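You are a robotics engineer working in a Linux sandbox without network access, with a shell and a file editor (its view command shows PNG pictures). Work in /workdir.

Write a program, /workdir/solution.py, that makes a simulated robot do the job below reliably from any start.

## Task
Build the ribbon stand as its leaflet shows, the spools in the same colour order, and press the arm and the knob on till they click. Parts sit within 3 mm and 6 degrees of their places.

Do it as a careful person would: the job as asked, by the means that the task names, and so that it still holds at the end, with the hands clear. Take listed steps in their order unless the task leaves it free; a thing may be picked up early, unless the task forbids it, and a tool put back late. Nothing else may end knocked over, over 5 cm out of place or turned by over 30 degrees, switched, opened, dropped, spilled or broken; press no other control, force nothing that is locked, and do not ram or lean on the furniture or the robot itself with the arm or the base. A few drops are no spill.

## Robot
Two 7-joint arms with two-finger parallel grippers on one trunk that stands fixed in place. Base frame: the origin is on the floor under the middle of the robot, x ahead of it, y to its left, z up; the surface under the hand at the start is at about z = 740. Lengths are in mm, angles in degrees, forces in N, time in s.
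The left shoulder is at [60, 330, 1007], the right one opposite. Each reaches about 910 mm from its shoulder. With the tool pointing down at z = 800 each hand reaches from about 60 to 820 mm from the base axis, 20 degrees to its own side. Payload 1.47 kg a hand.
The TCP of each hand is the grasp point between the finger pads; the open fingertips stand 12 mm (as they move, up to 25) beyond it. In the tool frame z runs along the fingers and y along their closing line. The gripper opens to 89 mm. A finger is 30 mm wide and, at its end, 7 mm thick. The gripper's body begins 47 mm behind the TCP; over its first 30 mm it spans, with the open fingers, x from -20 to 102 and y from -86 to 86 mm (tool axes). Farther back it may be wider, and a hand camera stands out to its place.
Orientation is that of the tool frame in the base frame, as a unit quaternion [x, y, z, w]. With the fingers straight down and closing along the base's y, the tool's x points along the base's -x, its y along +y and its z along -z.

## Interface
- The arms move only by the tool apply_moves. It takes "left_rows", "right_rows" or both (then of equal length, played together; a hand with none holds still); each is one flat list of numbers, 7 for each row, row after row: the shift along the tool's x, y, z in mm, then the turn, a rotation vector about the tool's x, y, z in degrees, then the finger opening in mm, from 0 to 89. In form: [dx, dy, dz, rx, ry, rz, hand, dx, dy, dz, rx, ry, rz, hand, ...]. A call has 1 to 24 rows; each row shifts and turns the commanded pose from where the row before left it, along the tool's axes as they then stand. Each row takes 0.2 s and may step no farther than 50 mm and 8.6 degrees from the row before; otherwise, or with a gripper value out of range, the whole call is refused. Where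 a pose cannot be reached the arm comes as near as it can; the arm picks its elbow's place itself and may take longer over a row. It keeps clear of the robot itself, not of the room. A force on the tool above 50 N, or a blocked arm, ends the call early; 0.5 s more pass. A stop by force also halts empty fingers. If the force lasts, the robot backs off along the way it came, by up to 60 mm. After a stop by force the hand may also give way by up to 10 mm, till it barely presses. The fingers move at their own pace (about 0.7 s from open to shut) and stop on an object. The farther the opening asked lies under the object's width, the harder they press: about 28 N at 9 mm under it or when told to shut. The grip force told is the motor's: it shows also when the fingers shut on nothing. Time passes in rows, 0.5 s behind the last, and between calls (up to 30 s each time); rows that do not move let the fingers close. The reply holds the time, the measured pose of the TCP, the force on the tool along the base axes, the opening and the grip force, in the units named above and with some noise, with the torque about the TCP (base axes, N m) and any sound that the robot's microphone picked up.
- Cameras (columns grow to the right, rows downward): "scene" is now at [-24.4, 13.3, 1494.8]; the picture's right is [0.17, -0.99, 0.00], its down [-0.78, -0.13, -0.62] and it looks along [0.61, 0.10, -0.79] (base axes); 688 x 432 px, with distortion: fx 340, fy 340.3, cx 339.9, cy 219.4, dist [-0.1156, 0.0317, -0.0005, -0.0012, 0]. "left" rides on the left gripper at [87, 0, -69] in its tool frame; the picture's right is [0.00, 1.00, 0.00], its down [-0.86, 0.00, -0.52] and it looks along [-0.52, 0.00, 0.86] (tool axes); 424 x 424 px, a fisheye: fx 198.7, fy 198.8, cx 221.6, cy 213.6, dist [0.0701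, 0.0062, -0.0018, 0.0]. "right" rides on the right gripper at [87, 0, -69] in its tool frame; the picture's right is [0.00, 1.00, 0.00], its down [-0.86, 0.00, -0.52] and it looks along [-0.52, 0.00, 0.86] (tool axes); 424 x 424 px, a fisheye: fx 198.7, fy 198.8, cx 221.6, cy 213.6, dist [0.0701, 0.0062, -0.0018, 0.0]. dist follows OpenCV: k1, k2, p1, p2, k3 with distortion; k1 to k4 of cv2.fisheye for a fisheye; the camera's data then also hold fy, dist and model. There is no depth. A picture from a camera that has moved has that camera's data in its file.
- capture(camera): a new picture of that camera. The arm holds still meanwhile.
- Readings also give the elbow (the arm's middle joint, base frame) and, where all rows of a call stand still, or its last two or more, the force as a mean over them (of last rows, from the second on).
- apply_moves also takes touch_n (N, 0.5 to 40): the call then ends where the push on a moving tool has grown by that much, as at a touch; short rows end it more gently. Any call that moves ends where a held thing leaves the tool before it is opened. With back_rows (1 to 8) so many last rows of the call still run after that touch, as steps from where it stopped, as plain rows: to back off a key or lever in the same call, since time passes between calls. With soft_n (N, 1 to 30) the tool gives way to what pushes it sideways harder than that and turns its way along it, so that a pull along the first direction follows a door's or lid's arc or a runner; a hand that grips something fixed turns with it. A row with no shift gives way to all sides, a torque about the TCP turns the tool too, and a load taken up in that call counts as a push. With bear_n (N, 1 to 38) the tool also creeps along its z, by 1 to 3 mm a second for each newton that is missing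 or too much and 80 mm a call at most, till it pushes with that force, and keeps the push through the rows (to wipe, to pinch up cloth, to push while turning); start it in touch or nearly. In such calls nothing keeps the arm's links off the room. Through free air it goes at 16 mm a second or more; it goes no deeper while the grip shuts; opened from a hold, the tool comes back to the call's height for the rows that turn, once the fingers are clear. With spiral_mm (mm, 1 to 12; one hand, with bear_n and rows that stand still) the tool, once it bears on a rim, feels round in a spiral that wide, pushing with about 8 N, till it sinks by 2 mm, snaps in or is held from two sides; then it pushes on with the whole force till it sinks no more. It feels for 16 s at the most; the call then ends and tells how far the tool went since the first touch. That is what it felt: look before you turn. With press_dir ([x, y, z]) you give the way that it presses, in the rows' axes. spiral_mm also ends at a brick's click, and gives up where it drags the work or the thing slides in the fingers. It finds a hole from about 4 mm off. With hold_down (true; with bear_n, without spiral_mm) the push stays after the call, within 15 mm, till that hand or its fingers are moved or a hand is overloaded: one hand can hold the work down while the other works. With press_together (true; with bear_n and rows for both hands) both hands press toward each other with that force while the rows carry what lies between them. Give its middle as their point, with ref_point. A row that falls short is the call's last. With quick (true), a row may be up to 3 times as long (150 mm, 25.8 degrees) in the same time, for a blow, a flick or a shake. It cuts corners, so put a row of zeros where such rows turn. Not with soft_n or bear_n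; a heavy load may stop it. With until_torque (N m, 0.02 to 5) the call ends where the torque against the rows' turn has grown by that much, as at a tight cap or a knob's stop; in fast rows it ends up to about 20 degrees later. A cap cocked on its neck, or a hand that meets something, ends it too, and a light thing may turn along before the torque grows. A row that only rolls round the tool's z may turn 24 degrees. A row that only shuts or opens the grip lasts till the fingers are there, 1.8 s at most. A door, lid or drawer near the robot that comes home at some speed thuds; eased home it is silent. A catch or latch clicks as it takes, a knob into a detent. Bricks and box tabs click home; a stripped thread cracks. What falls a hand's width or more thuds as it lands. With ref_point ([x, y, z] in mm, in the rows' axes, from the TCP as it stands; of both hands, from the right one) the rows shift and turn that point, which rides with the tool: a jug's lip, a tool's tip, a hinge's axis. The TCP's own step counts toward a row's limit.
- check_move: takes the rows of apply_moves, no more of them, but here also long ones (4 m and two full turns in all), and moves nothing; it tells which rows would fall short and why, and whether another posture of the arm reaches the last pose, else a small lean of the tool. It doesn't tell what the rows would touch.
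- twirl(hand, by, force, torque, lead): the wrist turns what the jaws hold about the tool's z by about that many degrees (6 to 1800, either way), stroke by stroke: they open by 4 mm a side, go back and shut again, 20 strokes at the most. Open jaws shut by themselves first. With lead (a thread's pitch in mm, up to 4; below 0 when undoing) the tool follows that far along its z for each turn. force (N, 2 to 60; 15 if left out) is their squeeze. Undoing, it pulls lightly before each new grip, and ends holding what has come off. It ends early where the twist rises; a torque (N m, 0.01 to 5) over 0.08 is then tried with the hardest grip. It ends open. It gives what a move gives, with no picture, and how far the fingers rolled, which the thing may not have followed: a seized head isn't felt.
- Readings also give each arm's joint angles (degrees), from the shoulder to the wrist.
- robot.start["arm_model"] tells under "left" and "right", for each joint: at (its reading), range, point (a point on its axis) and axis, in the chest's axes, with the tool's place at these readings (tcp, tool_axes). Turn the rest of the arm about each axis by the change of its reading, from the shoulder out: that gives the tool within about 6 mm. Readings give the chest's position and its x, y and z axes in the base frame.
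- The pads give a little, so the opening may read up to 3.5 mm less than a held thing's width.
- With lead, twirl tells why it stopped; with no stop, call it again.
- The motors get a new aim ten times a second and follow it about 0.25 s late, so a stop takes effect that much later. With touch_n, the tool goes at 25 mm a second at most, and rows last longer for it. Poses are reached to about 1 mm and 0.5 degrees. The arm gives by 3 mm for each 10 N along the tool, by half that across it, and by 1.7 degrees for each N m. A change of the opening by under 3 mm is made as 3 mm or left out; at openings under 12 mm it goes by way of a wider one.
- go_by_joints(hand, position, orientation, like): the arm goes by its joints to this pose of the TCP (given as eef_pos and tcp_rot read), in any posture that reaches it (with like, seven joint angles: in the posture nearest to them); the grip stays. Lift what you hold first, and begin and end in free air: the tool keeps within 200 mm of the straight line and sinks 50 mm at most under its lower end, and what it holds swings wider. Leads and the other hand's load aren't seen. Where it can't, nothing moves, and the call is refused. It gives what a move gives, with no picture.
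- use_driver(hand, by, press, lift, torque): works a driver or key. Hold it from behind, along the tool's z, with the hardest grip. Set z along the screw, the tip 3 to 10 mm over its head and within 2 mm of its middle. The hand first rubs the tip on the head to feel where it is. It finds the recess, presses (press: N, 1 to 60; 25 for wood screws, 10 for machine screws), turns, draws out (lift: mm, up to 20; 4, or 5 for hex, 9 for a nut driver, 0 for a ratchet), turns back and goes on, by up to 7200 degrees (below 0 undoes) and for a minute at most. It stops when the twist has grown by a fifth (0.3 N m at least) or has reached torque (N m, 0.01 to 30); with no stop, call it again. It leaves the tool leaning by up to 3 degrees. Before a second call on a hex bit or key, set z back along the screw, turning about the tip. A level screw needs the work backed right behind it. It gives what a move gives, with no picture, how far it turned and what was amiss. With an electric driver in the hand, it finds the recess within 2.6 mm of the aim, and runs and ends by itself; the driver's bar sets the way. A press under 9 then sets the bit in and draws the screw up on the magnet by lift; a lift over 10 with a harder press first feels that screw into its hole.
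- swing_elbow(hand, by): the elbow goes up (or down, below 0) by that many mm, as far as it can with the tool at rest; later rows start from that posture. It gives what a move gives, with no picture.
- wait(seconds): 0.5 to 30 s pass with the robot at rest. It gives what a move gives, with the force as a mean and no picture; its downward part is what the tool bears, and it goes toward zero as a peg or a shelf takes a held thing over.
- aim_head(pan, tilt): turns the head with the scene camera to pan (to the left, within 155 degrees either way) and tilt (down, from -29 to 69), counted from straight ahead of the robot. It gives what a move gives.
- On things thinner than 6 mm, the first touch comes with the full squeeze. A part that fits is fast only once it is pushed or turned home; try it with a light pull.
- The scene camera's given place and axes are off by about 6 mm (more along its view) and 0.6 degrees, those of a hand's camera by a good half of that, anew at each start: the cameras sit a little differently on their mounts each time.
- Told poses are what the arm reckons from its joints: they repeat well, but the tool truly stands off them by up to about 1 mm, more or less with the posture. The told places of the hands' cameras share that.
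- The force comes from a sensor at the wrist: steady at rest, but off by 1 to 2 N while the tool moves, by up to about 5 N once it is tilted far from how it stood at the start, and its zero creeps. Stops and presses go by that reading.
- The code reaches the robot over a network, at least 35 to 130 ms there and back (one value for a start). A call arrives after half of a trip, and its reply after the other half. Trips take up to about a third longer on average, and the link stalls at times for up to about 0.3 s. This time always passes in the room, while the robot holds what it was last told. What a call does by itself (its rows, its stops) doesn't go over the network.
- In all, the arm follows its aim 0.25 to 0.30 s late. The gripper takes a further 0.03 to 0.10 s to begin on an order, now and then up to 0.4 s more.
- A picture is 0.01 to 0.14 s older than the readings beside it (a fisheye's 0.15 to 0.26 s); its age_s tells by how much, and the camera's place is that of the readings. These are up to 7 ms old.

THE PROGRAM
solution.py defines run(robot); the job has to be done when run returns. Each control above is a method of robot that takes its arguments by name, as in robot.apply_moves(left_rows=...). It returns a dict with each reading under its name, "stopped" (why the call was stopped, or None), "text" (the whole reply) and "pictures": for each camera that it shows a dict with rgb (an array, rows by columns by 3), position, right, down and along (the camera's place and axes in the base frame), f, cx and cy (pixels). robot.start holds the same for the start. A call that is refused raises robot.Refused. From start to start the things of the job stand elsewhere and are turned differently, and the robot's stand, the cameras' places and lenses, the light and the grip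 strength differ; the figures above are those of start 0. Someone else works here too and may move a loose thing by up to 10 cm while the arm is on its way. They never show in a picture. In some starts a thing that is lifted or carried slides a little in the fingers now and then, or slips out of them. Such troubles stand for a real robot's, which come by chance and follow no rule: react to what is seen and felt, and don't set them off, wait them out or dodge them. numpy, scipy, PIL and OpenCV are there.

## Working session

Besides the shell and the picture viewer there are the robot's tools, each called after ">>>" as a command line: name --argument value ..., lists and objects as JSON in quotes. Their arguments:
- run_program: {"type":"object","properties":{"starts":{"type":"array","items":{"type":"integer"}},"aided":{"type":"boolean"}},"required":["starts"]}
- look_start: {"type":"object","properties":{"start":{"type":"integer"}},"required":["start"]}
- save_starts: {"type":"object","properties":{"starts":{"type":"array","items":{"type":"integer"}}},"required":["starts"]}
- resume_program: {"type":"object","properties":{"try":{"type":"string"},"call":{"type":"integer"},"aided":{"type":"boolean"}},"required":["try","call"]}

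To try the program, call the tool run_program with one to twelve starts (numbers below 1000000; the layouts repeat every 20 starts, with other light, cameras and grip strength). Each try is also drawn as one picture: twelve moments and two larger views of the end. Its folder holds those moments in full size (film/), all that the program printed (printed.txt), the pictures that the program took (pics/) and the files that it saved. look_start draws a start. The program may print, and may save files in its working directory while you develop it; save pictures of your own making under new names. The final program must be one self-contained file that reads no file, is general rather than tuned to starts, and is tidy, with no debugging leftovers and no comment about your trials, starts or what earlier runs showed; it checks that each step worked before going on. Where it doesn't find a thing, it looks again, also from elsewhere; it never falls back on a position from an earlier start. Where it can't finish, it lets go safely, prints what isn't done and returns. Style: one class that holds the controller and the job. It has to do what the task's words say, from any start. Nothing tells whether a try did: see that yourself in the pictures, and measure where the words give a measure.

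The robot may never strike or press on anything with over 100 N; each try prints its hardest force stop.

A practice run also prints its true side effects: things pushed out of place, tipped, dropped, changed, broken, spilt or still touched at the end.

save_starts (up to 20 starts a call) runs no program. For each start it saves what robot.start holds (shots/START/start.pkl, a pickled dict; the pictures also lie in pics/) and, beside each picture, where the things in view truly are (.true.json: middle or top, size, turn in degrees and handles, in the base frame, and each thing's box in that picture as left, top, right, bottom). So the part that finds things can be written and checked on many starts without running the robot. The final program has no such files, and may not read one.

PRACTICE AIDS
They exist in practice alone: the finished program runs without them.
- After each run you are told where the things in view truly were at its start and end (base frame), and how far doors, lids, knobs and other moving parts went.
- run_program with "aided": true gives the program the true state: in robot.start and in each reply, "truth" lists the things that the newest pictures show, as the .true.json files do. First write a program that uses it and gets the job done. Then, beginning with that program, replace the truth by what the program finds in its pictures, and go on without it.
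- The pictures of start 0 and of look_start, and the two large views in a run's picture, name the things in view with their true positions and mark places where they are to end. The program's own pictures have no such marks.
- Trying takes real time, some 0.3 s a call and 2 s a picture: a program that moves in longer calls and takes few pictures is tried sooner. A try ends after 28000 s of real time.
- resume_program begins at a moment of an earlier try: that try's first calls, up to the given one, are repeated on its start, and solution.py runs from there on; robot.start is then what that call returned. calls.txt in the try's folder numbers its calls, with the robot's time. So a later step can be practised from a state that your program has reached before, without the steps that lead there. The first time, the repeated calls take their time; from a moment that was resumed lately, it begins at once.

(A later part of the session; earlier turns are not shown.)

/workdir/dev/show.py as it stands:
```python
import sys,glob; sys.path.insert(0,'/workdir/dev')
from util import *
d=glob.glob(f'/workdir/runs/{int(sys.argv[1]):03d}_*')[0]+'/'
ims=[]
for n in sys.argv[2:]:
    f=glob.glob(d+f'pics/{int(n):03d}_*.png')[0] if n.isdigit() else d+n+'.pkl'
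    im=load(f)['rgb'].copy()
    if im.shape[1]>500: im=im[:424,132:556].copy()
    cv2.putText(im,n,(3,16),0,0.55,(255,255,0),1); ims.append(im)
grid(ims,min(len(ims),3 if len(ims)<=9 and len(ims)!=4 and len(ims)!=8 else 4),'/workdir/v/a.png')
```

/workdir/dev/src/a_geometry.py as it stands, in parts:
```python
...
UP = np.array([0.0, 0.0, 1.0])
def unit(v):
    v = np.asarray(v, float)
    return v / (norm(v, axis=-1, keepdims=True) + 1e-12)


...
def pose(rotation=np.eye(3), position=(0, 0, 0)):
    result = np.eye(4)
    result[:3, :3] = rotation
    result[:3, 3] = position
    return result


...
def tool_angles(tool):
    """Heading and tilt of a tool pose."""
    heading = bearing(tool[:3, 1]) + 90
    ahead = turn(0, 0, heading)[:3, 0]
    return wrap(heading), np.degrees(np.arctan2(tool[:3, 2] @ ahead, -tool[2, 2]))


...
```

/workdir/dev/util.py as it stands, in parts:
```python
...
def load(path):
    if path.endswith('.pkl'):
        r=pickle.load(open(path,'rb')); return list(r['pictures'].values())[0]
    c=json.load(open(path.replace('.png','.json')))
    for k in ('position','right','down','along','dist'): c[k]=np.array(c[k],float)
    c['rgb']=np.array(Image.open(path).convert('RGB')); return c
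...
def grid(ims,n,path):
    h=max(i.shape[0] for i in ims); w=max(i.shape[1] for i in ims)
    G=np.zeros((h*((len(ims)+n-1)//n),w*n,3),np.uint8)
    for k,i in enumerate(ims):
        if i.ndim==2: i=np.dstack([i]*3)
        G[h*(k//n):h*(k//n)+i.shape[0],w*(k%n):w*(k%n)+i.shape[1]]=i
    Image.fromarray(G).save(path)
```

View /workdir/v/layouts.png

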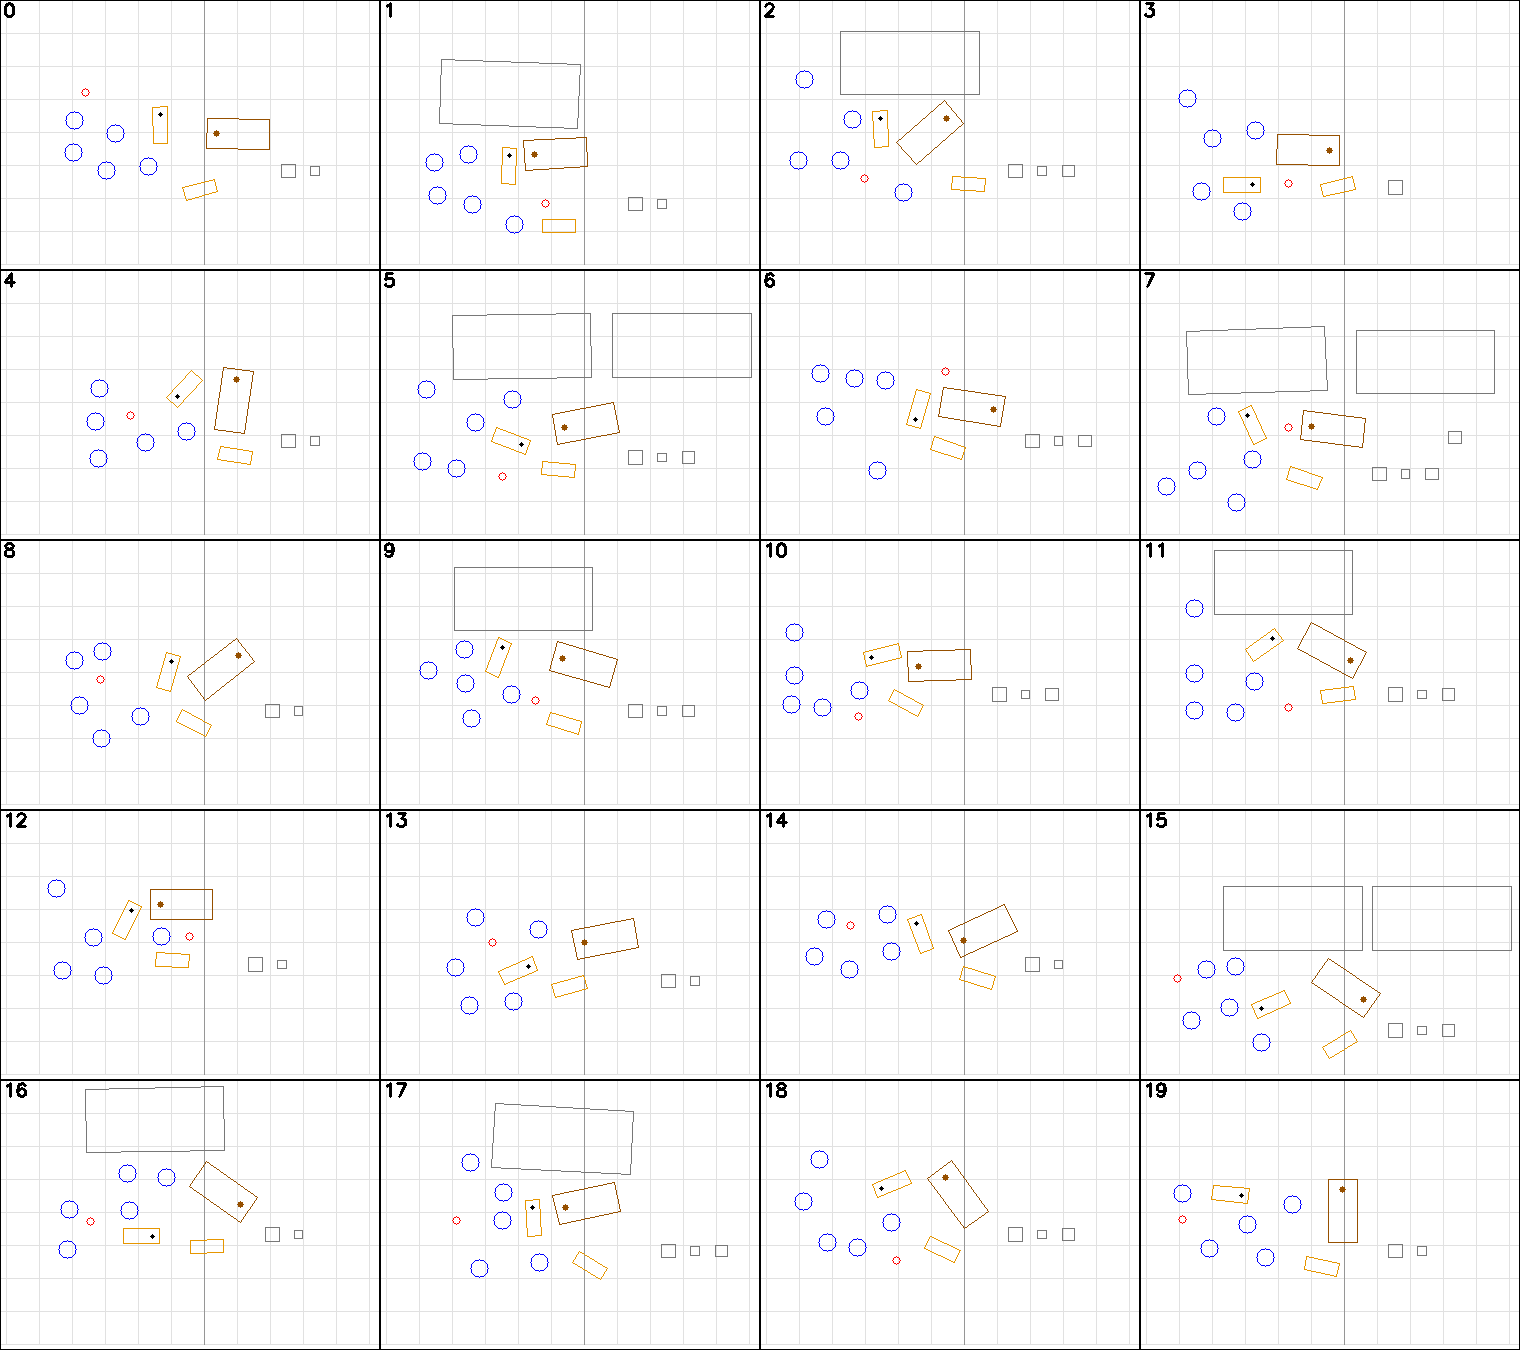

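```bash
cd /workdir && ls shots/0/pics && python3 -c "
import sys,glob; sys.path.insert(0,'dev')
from util import *
ims=[cv2.resize((255*(load(glob.glob(f'shots/{s}/pics/*left.png')[0])['rgb']/255.)**0.7).astype(np.uint8)[:350],None,fx=.72,fy=.72,interpolation=cv2.INTER_AREA) for s in range(20)]
for s,i in enumerate(ims): cv2.putText(i,str(s),(3,16),0,.6,(255,255,0),2)
grid(ims,5,'v/a.png')
"; ls runs/011_start1 runs/012_start1 runs/010_start1 | tr '\n' ' '
```

```text
000_left.json
000_left.png
000_left.true.json
000_right.json
000_right.png
000_right.true.json
000_scene.json
000_scene.png
000_scene.true.json
runs/010_start1: a4.pkl a5.pkl a6.pkl a7.pkl calls.txt film film.png pics printed.txt s0.pkl s1.pkl s2.pkl s3.pkl s4.pkl solution.py  runs/011_start1: calls.txt film film.png k0.pkl k1.pkl k2.pkl k3.pkl pics printed.txt solution.py t0.pkl t1.pkl t2.pkl t3.pkl t4.pkl  runs/012_start1: a4.pkl a5.pkl a6.pkl a7.pkl calls.txt film film.png pics printed.txt solution.py 
```

View /workdir/v/a.png

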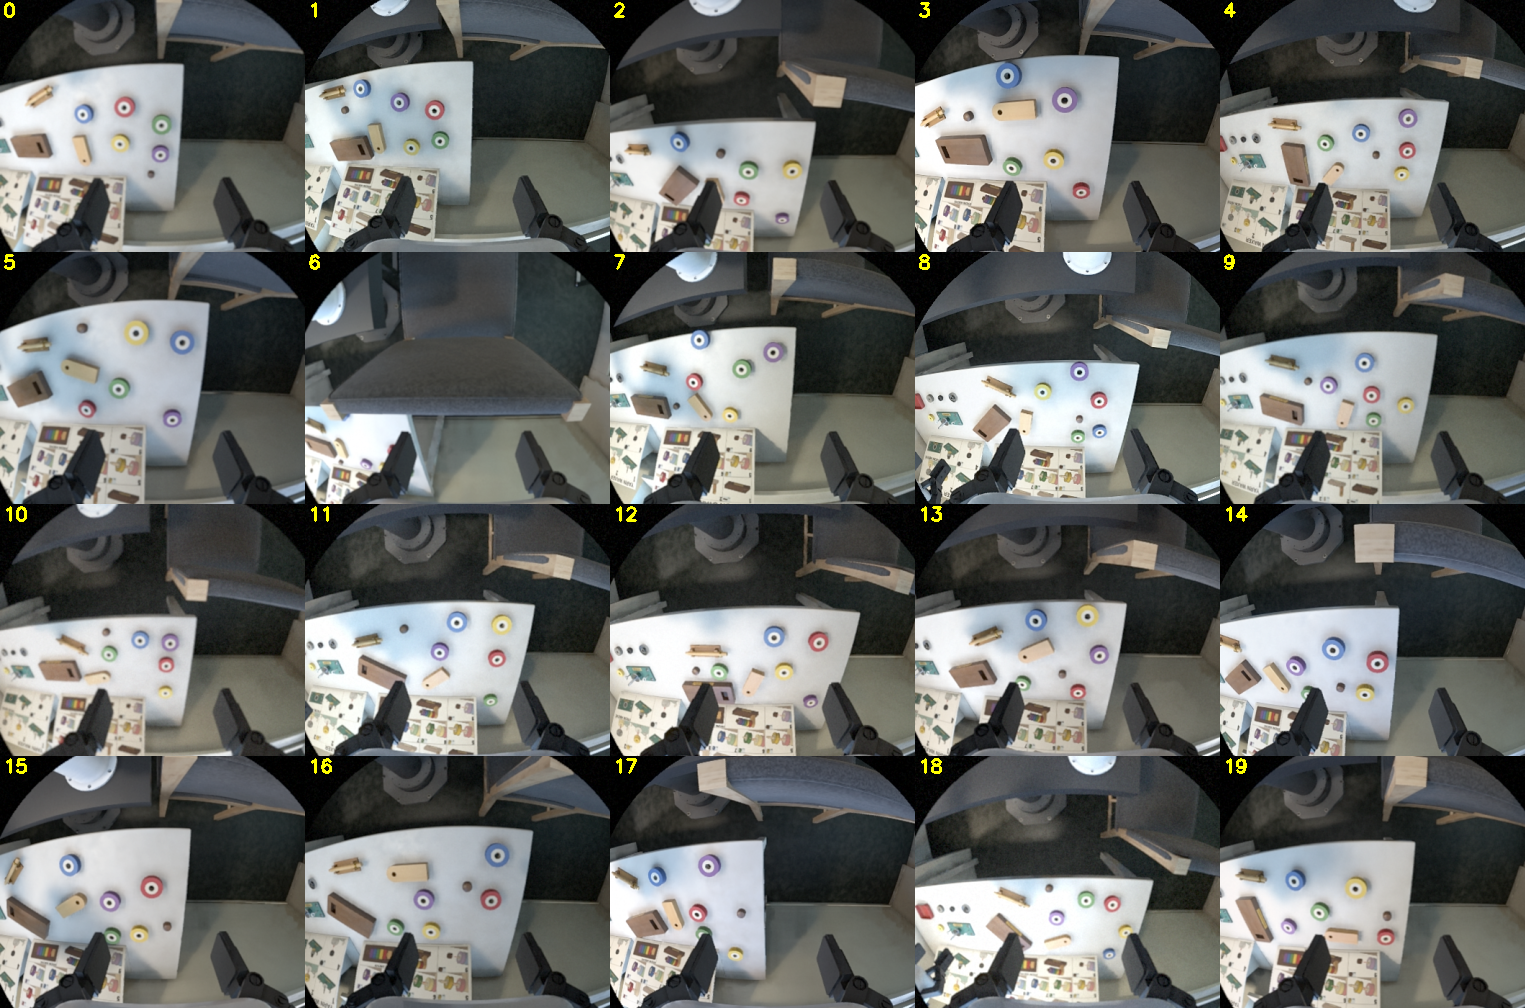

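```bash
cd /workdir && python3 -c "
import sys,glob,pickle; sys.path.insert(0,'dev')
from util import *
for s in range(20):
    r=pickle.load(open(f'shots/{s}/start.pkl','rb')); print(s,r['left_eef_pos'],r['left_joint angles'],r['right_eef_pos'],r['right_joint angles'][6])
ims=[]
for s in (17,7):
  for f in [f'shots/{s}/pics/000_left.png']+[f'runs/013_start{s}/v{k}.pkl' for k in (0,1)]:
    c=load(f); print(f,c['position']); i=(255*(c['rgb']/255.)**0.7).astype(np.uint8); ims.append(i)
grid(ims,3,'v/a.png')
"
```

```text
0 [483.0, 392.1, 1070.0] [-84.6, -26.5, 61.3, 109.7, 23.3, 84.3, 151.6] [389.8, -38.2, 1067.3] -138.9
1 [397.0, 530.8, 1088.1] [-45.3, -17.0, 12.2, 114.1, 3.5, 82.5, 145.9] [455.7, 83.0, 1009.4] -132.9
2 [349.9, 440.2, 1004.5] [-48.7, -36.1, 22.4, 140.3, 13.6, 74.1, 146.0] [462.1, 25.5, 1018.1] -137.2
3 [453.4, 453.2, 1008.9] [-60.2, -16.3, 38.4, 123.0, 10.7, 70.2, 153.3] [388.8, 50.7, 1096.0] -130.3
4 [395.9, 240.0, 1095.0] [60.2, -31.4, -32.8, 119.3, -16.5, 88.1, -148.0] [386.2, -66.2, 1082.0] -141.3
5 [465.0, 440.7, 1034.8] [-62.8, -15.9, 42.1, 117.7, 11.0, 74.5, 155.2] [496.5, -13.0, 1048.0] -140.4
6 [263.3, 675.0, 994.1] [-36.3, -15.3, -21.2, 127.2, -5.9, 67.2, 125.6] [457.2, -71.6, 1048.0] -147.0
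7 [356.9, 532.5, 1095.4] [-61.7, -24.7, 21.1, 117.9, 8.6, 85.5, 137.0] [462.1, 31.1, 1003.7] -136.9
8 [354.8, 297.6, 1096.3] [69.1, -50.4, -36.7, 124.8, -27.8, 98.2, -140.7] [462.4, 8.3, 1067.8] -139.2
9 [442.1, 386.4, 1095.6] [-56.2, -23.6, 37.7, 113.4, 14.3, 85.9, 158.0] [462.6, -11.0, 1024.5] -140.7
10 [398.6, 496.4, 1095.7] [-42.6, -19.9, 13.3, 115.2, 4.5, 84.3, 149.5] [461.7, 30.5, 1004.6] -136.8
11 [443.0, 347.8, 1065.8] [63.0, -33.3, -49.7, 118.2, -24.8, 85.3, -159.4] [537.7, -14.5, 1036.4] -140.4
12 [431.3, 292.8, 1043.4] [60.8, -30.7, -43.6, 124.0, -20.9, 80.0, -154.7] [462.4, -18.8, 1087.5] -141.2
13 [404.0, 313.7, 1042.1] [45.9, -33.1, -33.4, 129.2, -17.9, 79.8, -159.9] [460.3, -46.9, 1022.7] -144.5
14 [447.2, 458.9, 990.3] [-70.5, -18.9, 46.8, 125.8, 14.8, 68.2, 149.1] [388.2, -53.7, 1081.3] -140.4
15 [312.0, 482.0, 1015.5] [-46.4, -37.6, 11.9, 141.1, 7.5, 76.0, 141.2] [462.2, 29.8, 999.9] -137.0
16 [519.2, 341.9, 1018.2] [92.8, -35.9, -75.7, 110.3, -35.1, 81.7, -153.8] [390.8, -24.4, 1086.7] -137.0
17 [435.3, 470.5, 1027.7] [-45.9, -16.4, 22.4, 122.5, 6.5, 72.9, 153.8] [456.0, -78.5, 1014.7] -147.7
18 [365.3, 283.7, 1095.8] [66.9, -45.4, -36.3, 123.7, -25.0, 95.0, -142.8] [462.8, -5.6, 1040.0] -139.8
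19 [431.8, 473.4, 1025.3] [-59.7, -18.9, 33.6, 123.1, 10.8, 73.2, 149.3] [463.1, 3.5, 1083.8] -139.2
shots/17/pics/000_left.png [ 349.   470.8 1096.2]
runs/013_start17/v0.pkl [ 327.4  412.7 1132.4]
runs/013_start17/v1.pkl [ 348.   251.7 1132.6]
shots/7/pics/000_left.png [ 270.3  532.5 1164.2]
runs/013_start7/v0.pkl [ 327.1  412.9 1132.3]
runs/013_start7/v1.pkl [ 348.   252.1 1133.6]
```

View /workdir/v/a.png

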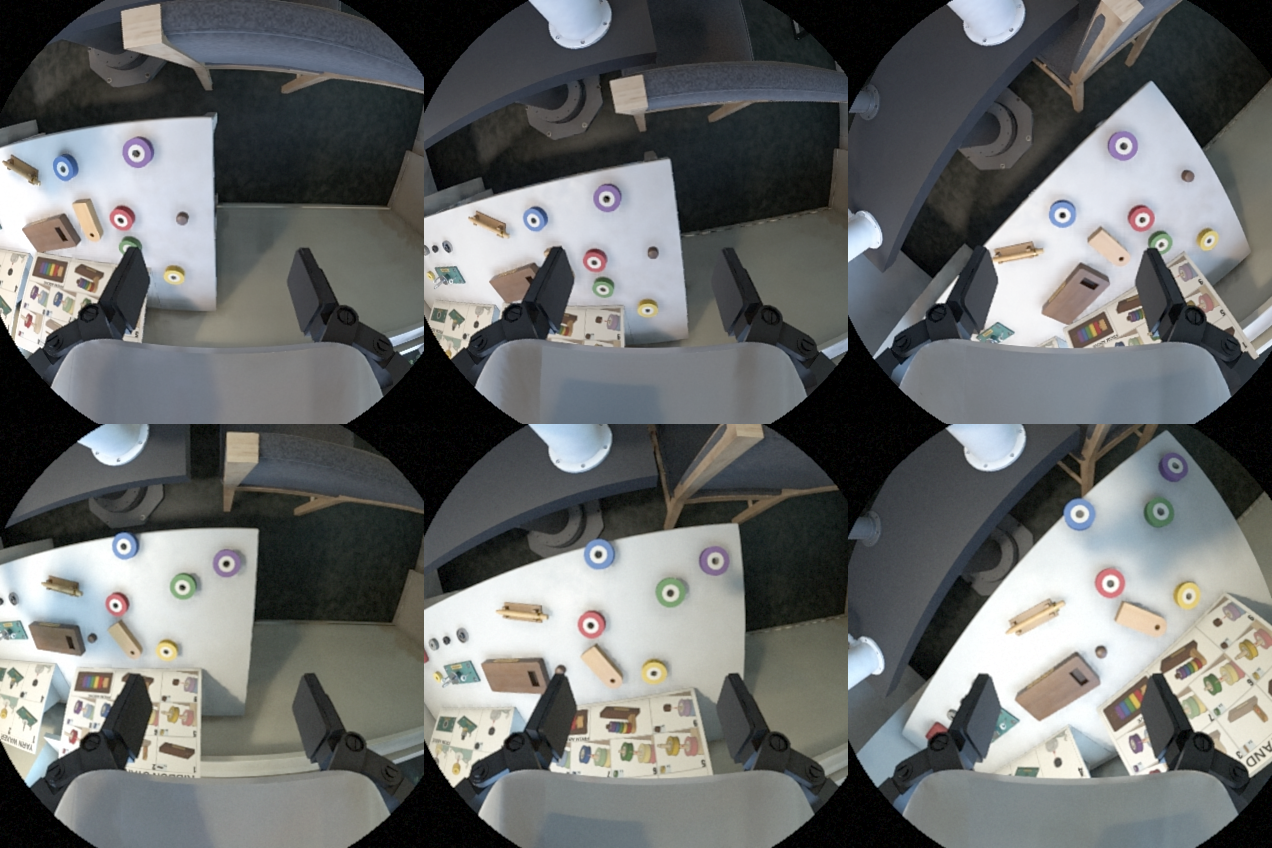

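```bash
cd /workdir && cat >> dev/util.py <<'E'
def ray(c,u,v):
    a,b=(u-c['cx'])/c['f'],(v-c['cy'])/c['fy']; d=np.hypot(a,b); k=c['dist']; t=d
    for _ in range(30): t=d/(1+t*t*(k[0]+t*t*(k[1]+t*t*k[2])))
    return np.sin(t)*(a/d*c['right']+b/d*c['down'])+np.cos(t)*c['along']
def tri(*obs):
    A=0;B=0
    for c,u,v in obs:
        r=ray(c,u,v); M=np.eye(3)-np.outer(r,r); A=A+M; B=B+M@c['position']
    return np.linalg.solve(A,B)
def onz(c,u,v,z):
    r=ray(c,u,v); return c['position']+r*(z-c['position'][2])/r[2]
E
python3 -c "
import sys,glob,pickle; sys.path.insert(0,'dev')
from util import *
L=lambda s:load(f'shots/{s}/pics/000_left.png')
p=tri((L(17),123,48),(load('runs/013_start17/v0.pkl'),192,114));print(p)
print(tri((L(7),226,37),(load('runs/013_start7/v0.pkl'),313,16)))
z=p[2]
for s,(u,v),(a,b) in [(2,(814,105),(815,122)),(4,(1466,76),(1448,101)),(6,(331,419),None),(7,(774,280),(796,328)),(8,(1152,346),(1139,365)),(9,(1439,295),(1437,335)),(10,(188,599),(196,617)),(11,(557,576),(535,604)),(12,(895,586),(860,612)),(13,(1141,560),(1126,603)),(14,(1356,561),(1399,608)),(17,(698,791),(764,841)),(18,(1176,873),(1153,880)),(19,(1396,776),(1415,842))]:
    o=np.array([s%5*305,s//5*252]); c=L(s)
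    print(s,onz(c,*((np.array([u,v])-o)/.72),z).round(),onz(c,*((np.array([a,b])-o)/.72),740).round())
" 2>&1 | head -5
python3 -c "
import sys,glob,pickle; sys.path.insert(0,'/workdir/dev')
from util import *
L=lambda s:load(f'/workdir/shots/{s}/pics/000_left.png')
p=tri((L(17),123,48),(load('/workdir/runs/013_start17/v0.pkl'),192,114))
z=p[2]
for s,(u,v),(a,b) in [(6,(331,419),(420,420)),(7,(774,280),(796,328)),(8,(1152,346),(1139,365)),(9,(1439,295),(1437,335)),(10,(188,599),(196,617)),(11,(557,576),(535,604)),(12,(895,586),(860,612)),(13,(1141,560),(1126,603)),(14,(1356,561),(1399,608)),(17,(698,791),(764,841)),(18,(1176,873),(1153,880)),(19,(1396,776),(1415,842))]:
    o=np.array([s%5*305,s//5*252]); c=L(s)
    print(s,onz(c,*((np.array([u,v])-o)/.72),z).round(),onz(c,*((np.array([a,b])-o)/.72),740).round())
"; python3 dev/show.py 11 t0 t1 t2 t3 t4 k0 k1 k2 k3
```

```text
Traceback (most recent call last):
  File "<string>", line 8, in <module>
    for s,(u,v),(a,b) in [(2,(814,105),(815,122)),(4,(1466,76),(1448,101)),(6,(331,419),None),(7,(774,280),(796,328)),(8,(1152,346),(1139,365)),(9,(1439,295),(1437,335)),(10,(188,599),(196,617)),(11,(557,576),(535,604)),(12,(895,586),(860,612)),(13,(1141,560),(1126,603)),(14,(1356,561),(1399,608)),(17,(698,791),(764,841)),(18,(1176,873),(1153,880)),(19,(1396,776),(1415,842))]:
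                ^^^^^
TypeError: cannot unpack non-iterable NoneType object
6 [291. 450. 916.] [420. 546. 740.]
7 [195. 539. 916.] [272. 606. 740.]
8 [294. 437. 916.] [376. 502. 740.]
9 [297. 482. 916.] [371. 553. 740.]
10 [345. 545. 916.] [423. 608. 740.]
11 [339. 492. 916.] [415. 550. 740.]
12 [333. 488. 916.] [416. 552. 740.]
13 [288. 400. 916.] [376. 449. 740.]
14 [344. 438. 916.] [424. 502. 740.]
17 [295. 387. 916.] [374. 458. 740.]
18 [342. 488. 916.] [419. 546. 740.]
19 [282. 491. 916.] [370. 558. 740.]
```

View /workdir/v/a.png

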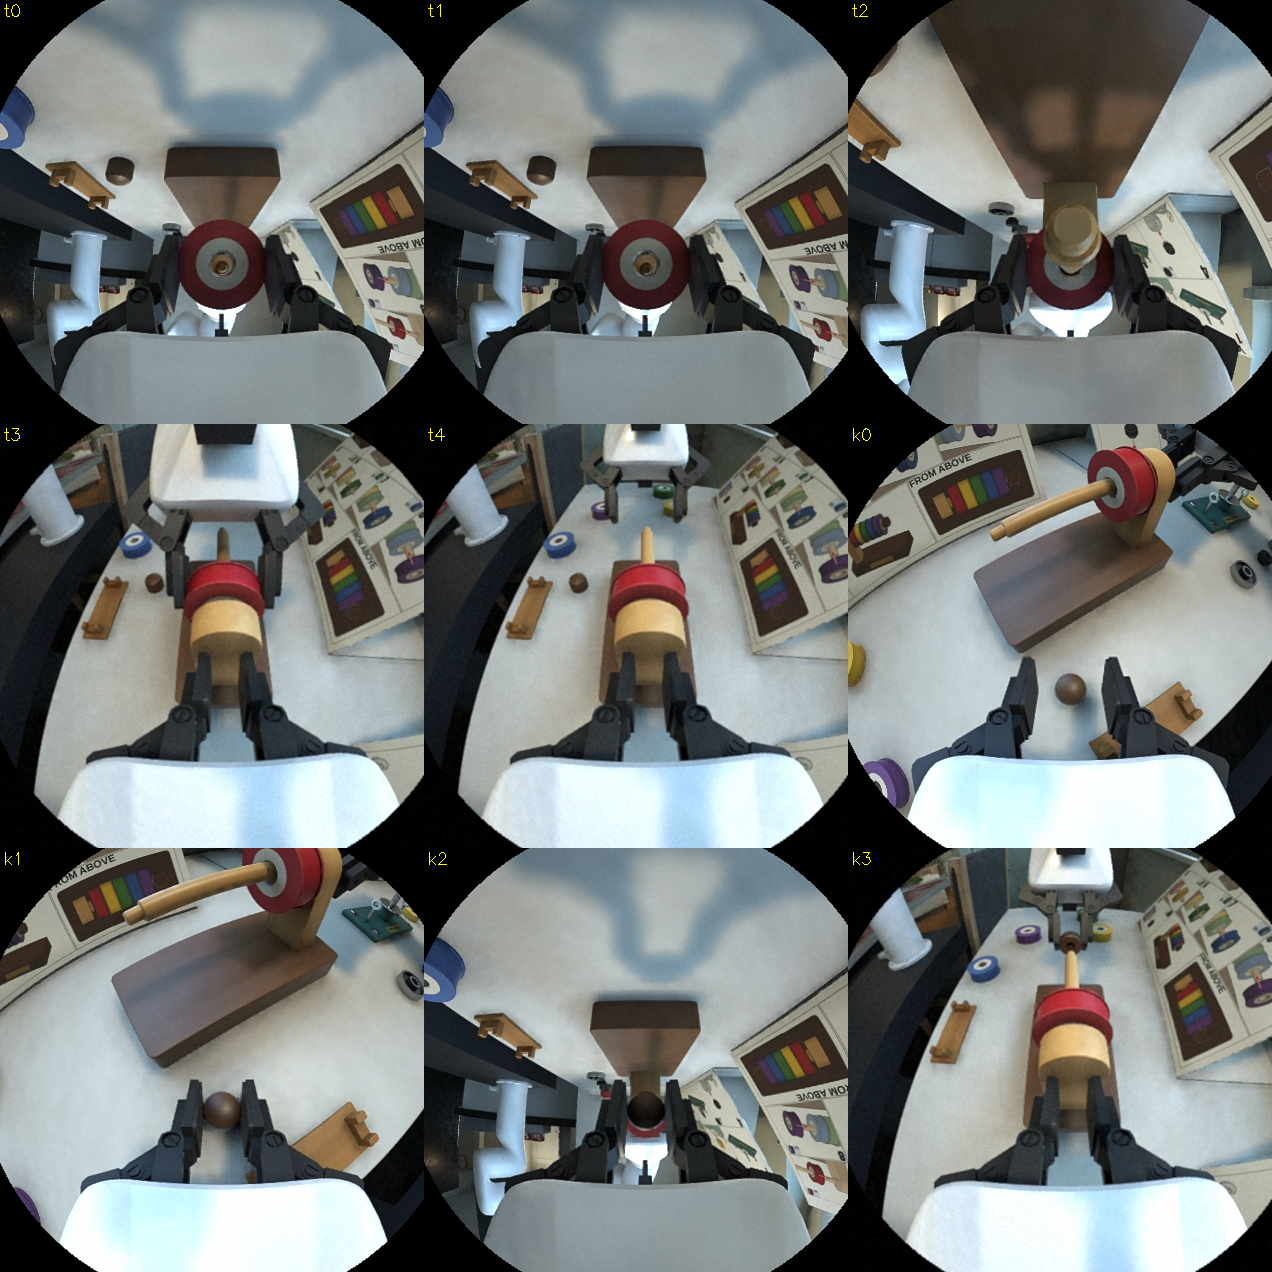

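```bash
cd /workdir && ls runs/011_start1/film && python3 -c "
from PIL import Image
import glob
for f in sorted(glob.glob('runs/011_start1/film/*')): print(f,Image.open(f).size)"
```

```text
00_172s.png
01_182s.png
02_192s.png
03_215s.png
04_224s.png
05_236s.png
06_250s.png
07_266s.png
08_281s.png
09_313s.png
10_330s.png
11_347s.png
runs/011_start1/film/00_172s.png (640, 400)
runs/011_start1/film/01_182s.png (640, 400)
runs/011_start1/film/02_192s.png (640, 400)
runs/011_start1/film/03_215s.png (640, 400)
runs/011_start1/film/04_224s.png (640, 400)
runs/011_start1/film/05_236s.png (640, 400)
runs/011_start1/film/06_250s.png (640, 400)
runs/011_start1/film/07_266s.png (640, 400)
runs/011_start1/film/08_281s.png (640, 400)
runs/011_start1/film/09_313s.png (640, 400)
runs/011_start1/film/10_330s.png (640, 400)
runs/011_start1/film/11_347s.png (640, 400)
```

```bash
cd /workdir
cat > dev/t2.py <<'E'
import glob,pickle,sys
exec(open('dev/src/a_geometry.py').read())
def posture(shoulder,tools):
    x,z=tools[:,:3,0],tools[:,:3,2]
    flange=tools[:,:3,3]-247*z-shoulder
    offset=unit(flange*[1,1,0])
    for _ in range(8):
        wrist=flange-76*offset
        span=norm(wrist,axis=1); out=unit(wrist*[1,1,0])
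        pitch=(np.arcsin(wrist[:,2]/span)-np.arccos(np.clip((span**2+351.2**2-297.7**2)/(2*span*351.2),-1,1))-np.radians(12.75))[:,None]
        fore=out*np.cos(pitch)+UP*np.sin(pitch)
        offset=unit(offset+unit(fore-z*(fore*z).sum(1,keepdims=True)))
    hinge=unit(np.cross(fore,z)); side=np.cross(UP,out)
    dot=lambda a,b:(a*b).sum(1)
    return span,norm(wrist[:,:2],axis=1),np.degrees(np.arctan2(dot(np.cross(side,hinge),fore),dot(side,hinge))),np.degrees(np.arccos(dot(fore,z))),np.degrees(np.arctan2(dot(np.cross(x,offset),z),dot(x,offset)))
seen=set()
for f in sorted(glob.glob('runs/00[3-9]*/*.pkl')+glob.glob('runs/01[01]*/*.pkl')+glob.glob('runs/013_start0/*.pkl')):
    r=pickle.load(open(f,'rb')).get('state')
    if not r: continue
    for h,s in (('left',330),('right',-330)):
        T=pose(Rotation.from_quat(r[h+'_tcp_rot']).as_matrix(),r[h+'_eef_pos'])
        k=(h,*np.round(np.array(tool_angles(T))/10),*np.round(T[:2,3]/100))
        if k in seen: continue
        seen.add(k)
        print(f[5:8],f[-6:-4],h,T[:3,3].round(),np.round(tool_angles(T)),np.round(r[h+'_joint angles']),np.round(posture(np.array([60,s,1007]),T[None])).ravel())
for s in range(0,20,4):
    r=pickle.load(open(f'shots/{s}/start.pkl','rb'));p=r['pictures']['left']
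    T=pose(Rotation.from_quat(r['left_tcp_rot']).as_matrix(),r['left_eef_pos']); C=pose(np.column_stack([p['right'],p['down'],p['along']]),p['position'])
    print((inv(T)@C)[:3,2:].T.round(3).ravel(), r['arm_model']['left']['point'][0], r['chest position'])
E
python3 dev/t2.py
```

```text
006 u0 left [524. 228. 848.] [ -2. -15.] [ 17.  20.  -6. 109.   5.  66.   6.] [475. 465.  -3.  65.   7.]
006 u0 right [ 350. -401. 1050.] [-180.    0.] [  34.  -45.  -33.  134.  -22.   86. -169.] [ 365.  223.    0.   81. -166.]
006 u2 left [483.   3. 875.] [-87.  75.] [  12.   21.    4.  130.   99.   66. -150.] [ 388.  388.  -99.   68. -150.]
006 u6 left [477.  56. 842.] [-88.  75.] [   7.   25.    2.  131.   93.   72. -155.] [ 382.  380.  -93.   73. -155.]
007 a0 left [314.  96. 835.] [-91.  -0.] [ 10. -12.  33. 152.  11.  38. -56.] [280. 270.   0.  38. -48.]
007 a2 left [476. 173. 851.] [93.  0.] [-18.   6.  40. 132.  -6.  44. 118.] [380. 369.   0.  44. 114.]
007 a2 right [489. -84. 884.] [93. 50.] [  38.   11.  -26.  128.   70.   60. -130.] [393. 387.  67.  55. 128.]
007 a3 right [486. -30. 839.] [93. 50.] [  40.   19.  -21.  126.   80.   55. -134.] [404. 403.  76.  49. 133.]
007 a4 left [480.  68. 850.] [93.  0.] [ -8.  18.  42. 120. -16.  48. 137.] [430. 420.   0.  46. 125.]
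008 a4 left [483.   9. 852.] [95.  0.] [  6.  24.  34. 110. -15.  53. 142.] [471. 462.  -2.  51. 131.]
008 a6 left [473.  27. 925.] [93.  1.] [  3.  14.  36. 109.  -8.  62. 135.] [476. 445.  -1.  61. 128.]
009 a0 left [315.  86. 836.] [-91. -20.] [  8.   2.  43. 137. -17.  58. -28.] [354. 344.  15.  58. -30.]
009 a2 left [474. 182. 853.] [ 93. -20.] [ -8.   2.  21. 138.  30.  39.  83.] [354. 344. -31.  39.  82.]
009 a2 right [489. -64. 837.] [93. 60.] [  37.   23.  -28.  127.   86.   69. -144.] [400. 400.  79.  60. 143.]
009 a4 left [479.  88. 853.] [ 93. -20.] [  0.   8.  25. 132.  26.  34.  97.] [382. 374. -31.  35.  94.]
010 a4 left [487.  17. 852.] [ 94. -19.] [  5.  16.  28. 124.  15.  33. 114.] [420. 413. -27.  35. 105.]
010 s0 left [401. 441. 816.] [30. 49.] [  33.  -19.  -56.  167. -146.   32.  144.] [220. 218. 153.  24. 164.]
010 s2 left [470. 199. 850.] [ 93. -41.] [ 105.  -19. -102.  141.   39.   38.   64.] [349. 344. -58.  51.  51.]
011 k0 left [373. 123. 800.] [-30.  49.] [ 108.  -24.  -85.  163. -160.   32.  139.] [238. 238. 173.  26. 177.]
011 t2 left [482.  33. 843.] [ 93. -43.] [ 140.  -31. -112.  134.   37.   18.   79.] [389. 386. -73.  39.  57.]
013 v0 left [ 400.  400. 1051.] [170.  10.] [-76. -33.  51. 119.  18.  91. 138.] [433. 313.   3.  88. 161.]
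013 v0 right [ 380. -400. 1049.] [100.   0.] [   8.  -31.  -16.  131.   -8.   79. -104.] [383. 251.   0.  79. 113.]
013 v1 left [ 400.  200. 1050.] [135.  10.] [-57. -40.  59. 116.  26.  94. 129.] [443. 327.   4.  87. 159.]
013 v2 left [ 440.  370. 1030.] [ 0. 25.] [-13. -38.   5. 148.   9.  45. -13.] [300. 209.  -4.  45. -10.]
013 v3 left [ 440.  170. 1030.] [ 0. 25.] [ -9. -35.  32. 142.  12.  45.  15.] [333. 248.  16.  46.  36.]
013 v4 left [ 420.    0. 1030.] [ 0. 25.] [-18. -24.  61. 124.   5.  49.  41.] [416. 345.  24.  52.  62.]
[-5.1600e-01  2.0000e-03  8.5700e-01  8.6700e+01  3.6200e-01 -6.8901e+01] [60.0, 330.0, 0.0] [-0.1, -0.0, 1007.0]
[ -0.517  -0.      0.856  86.538  -0.162 -68.728] [60.0, 330.0, 0.0] [-0.1, 0.2, 1007.0]
[-5.1700e-01  0.0000e+00  8.5600e-01  8.6363e+01 -7.3000e-02 -6.8773e+01] [60.0, 330.0, 0.0] [-0.1, 0.1, 1006.8]
[ -0.518  -0.      0.856  86.8     0.2   -68.9  ] [60.0, 330.0, 0.0] [0.0, 0.0, 1007.0]
[-5.18e-01 -1.00e-03  8.56e-01  8.71e+01  2.74e-01 -6.85e+01] [60.0, 330.0, 0.0] [-0.1, -0.0, 1007.0]
```

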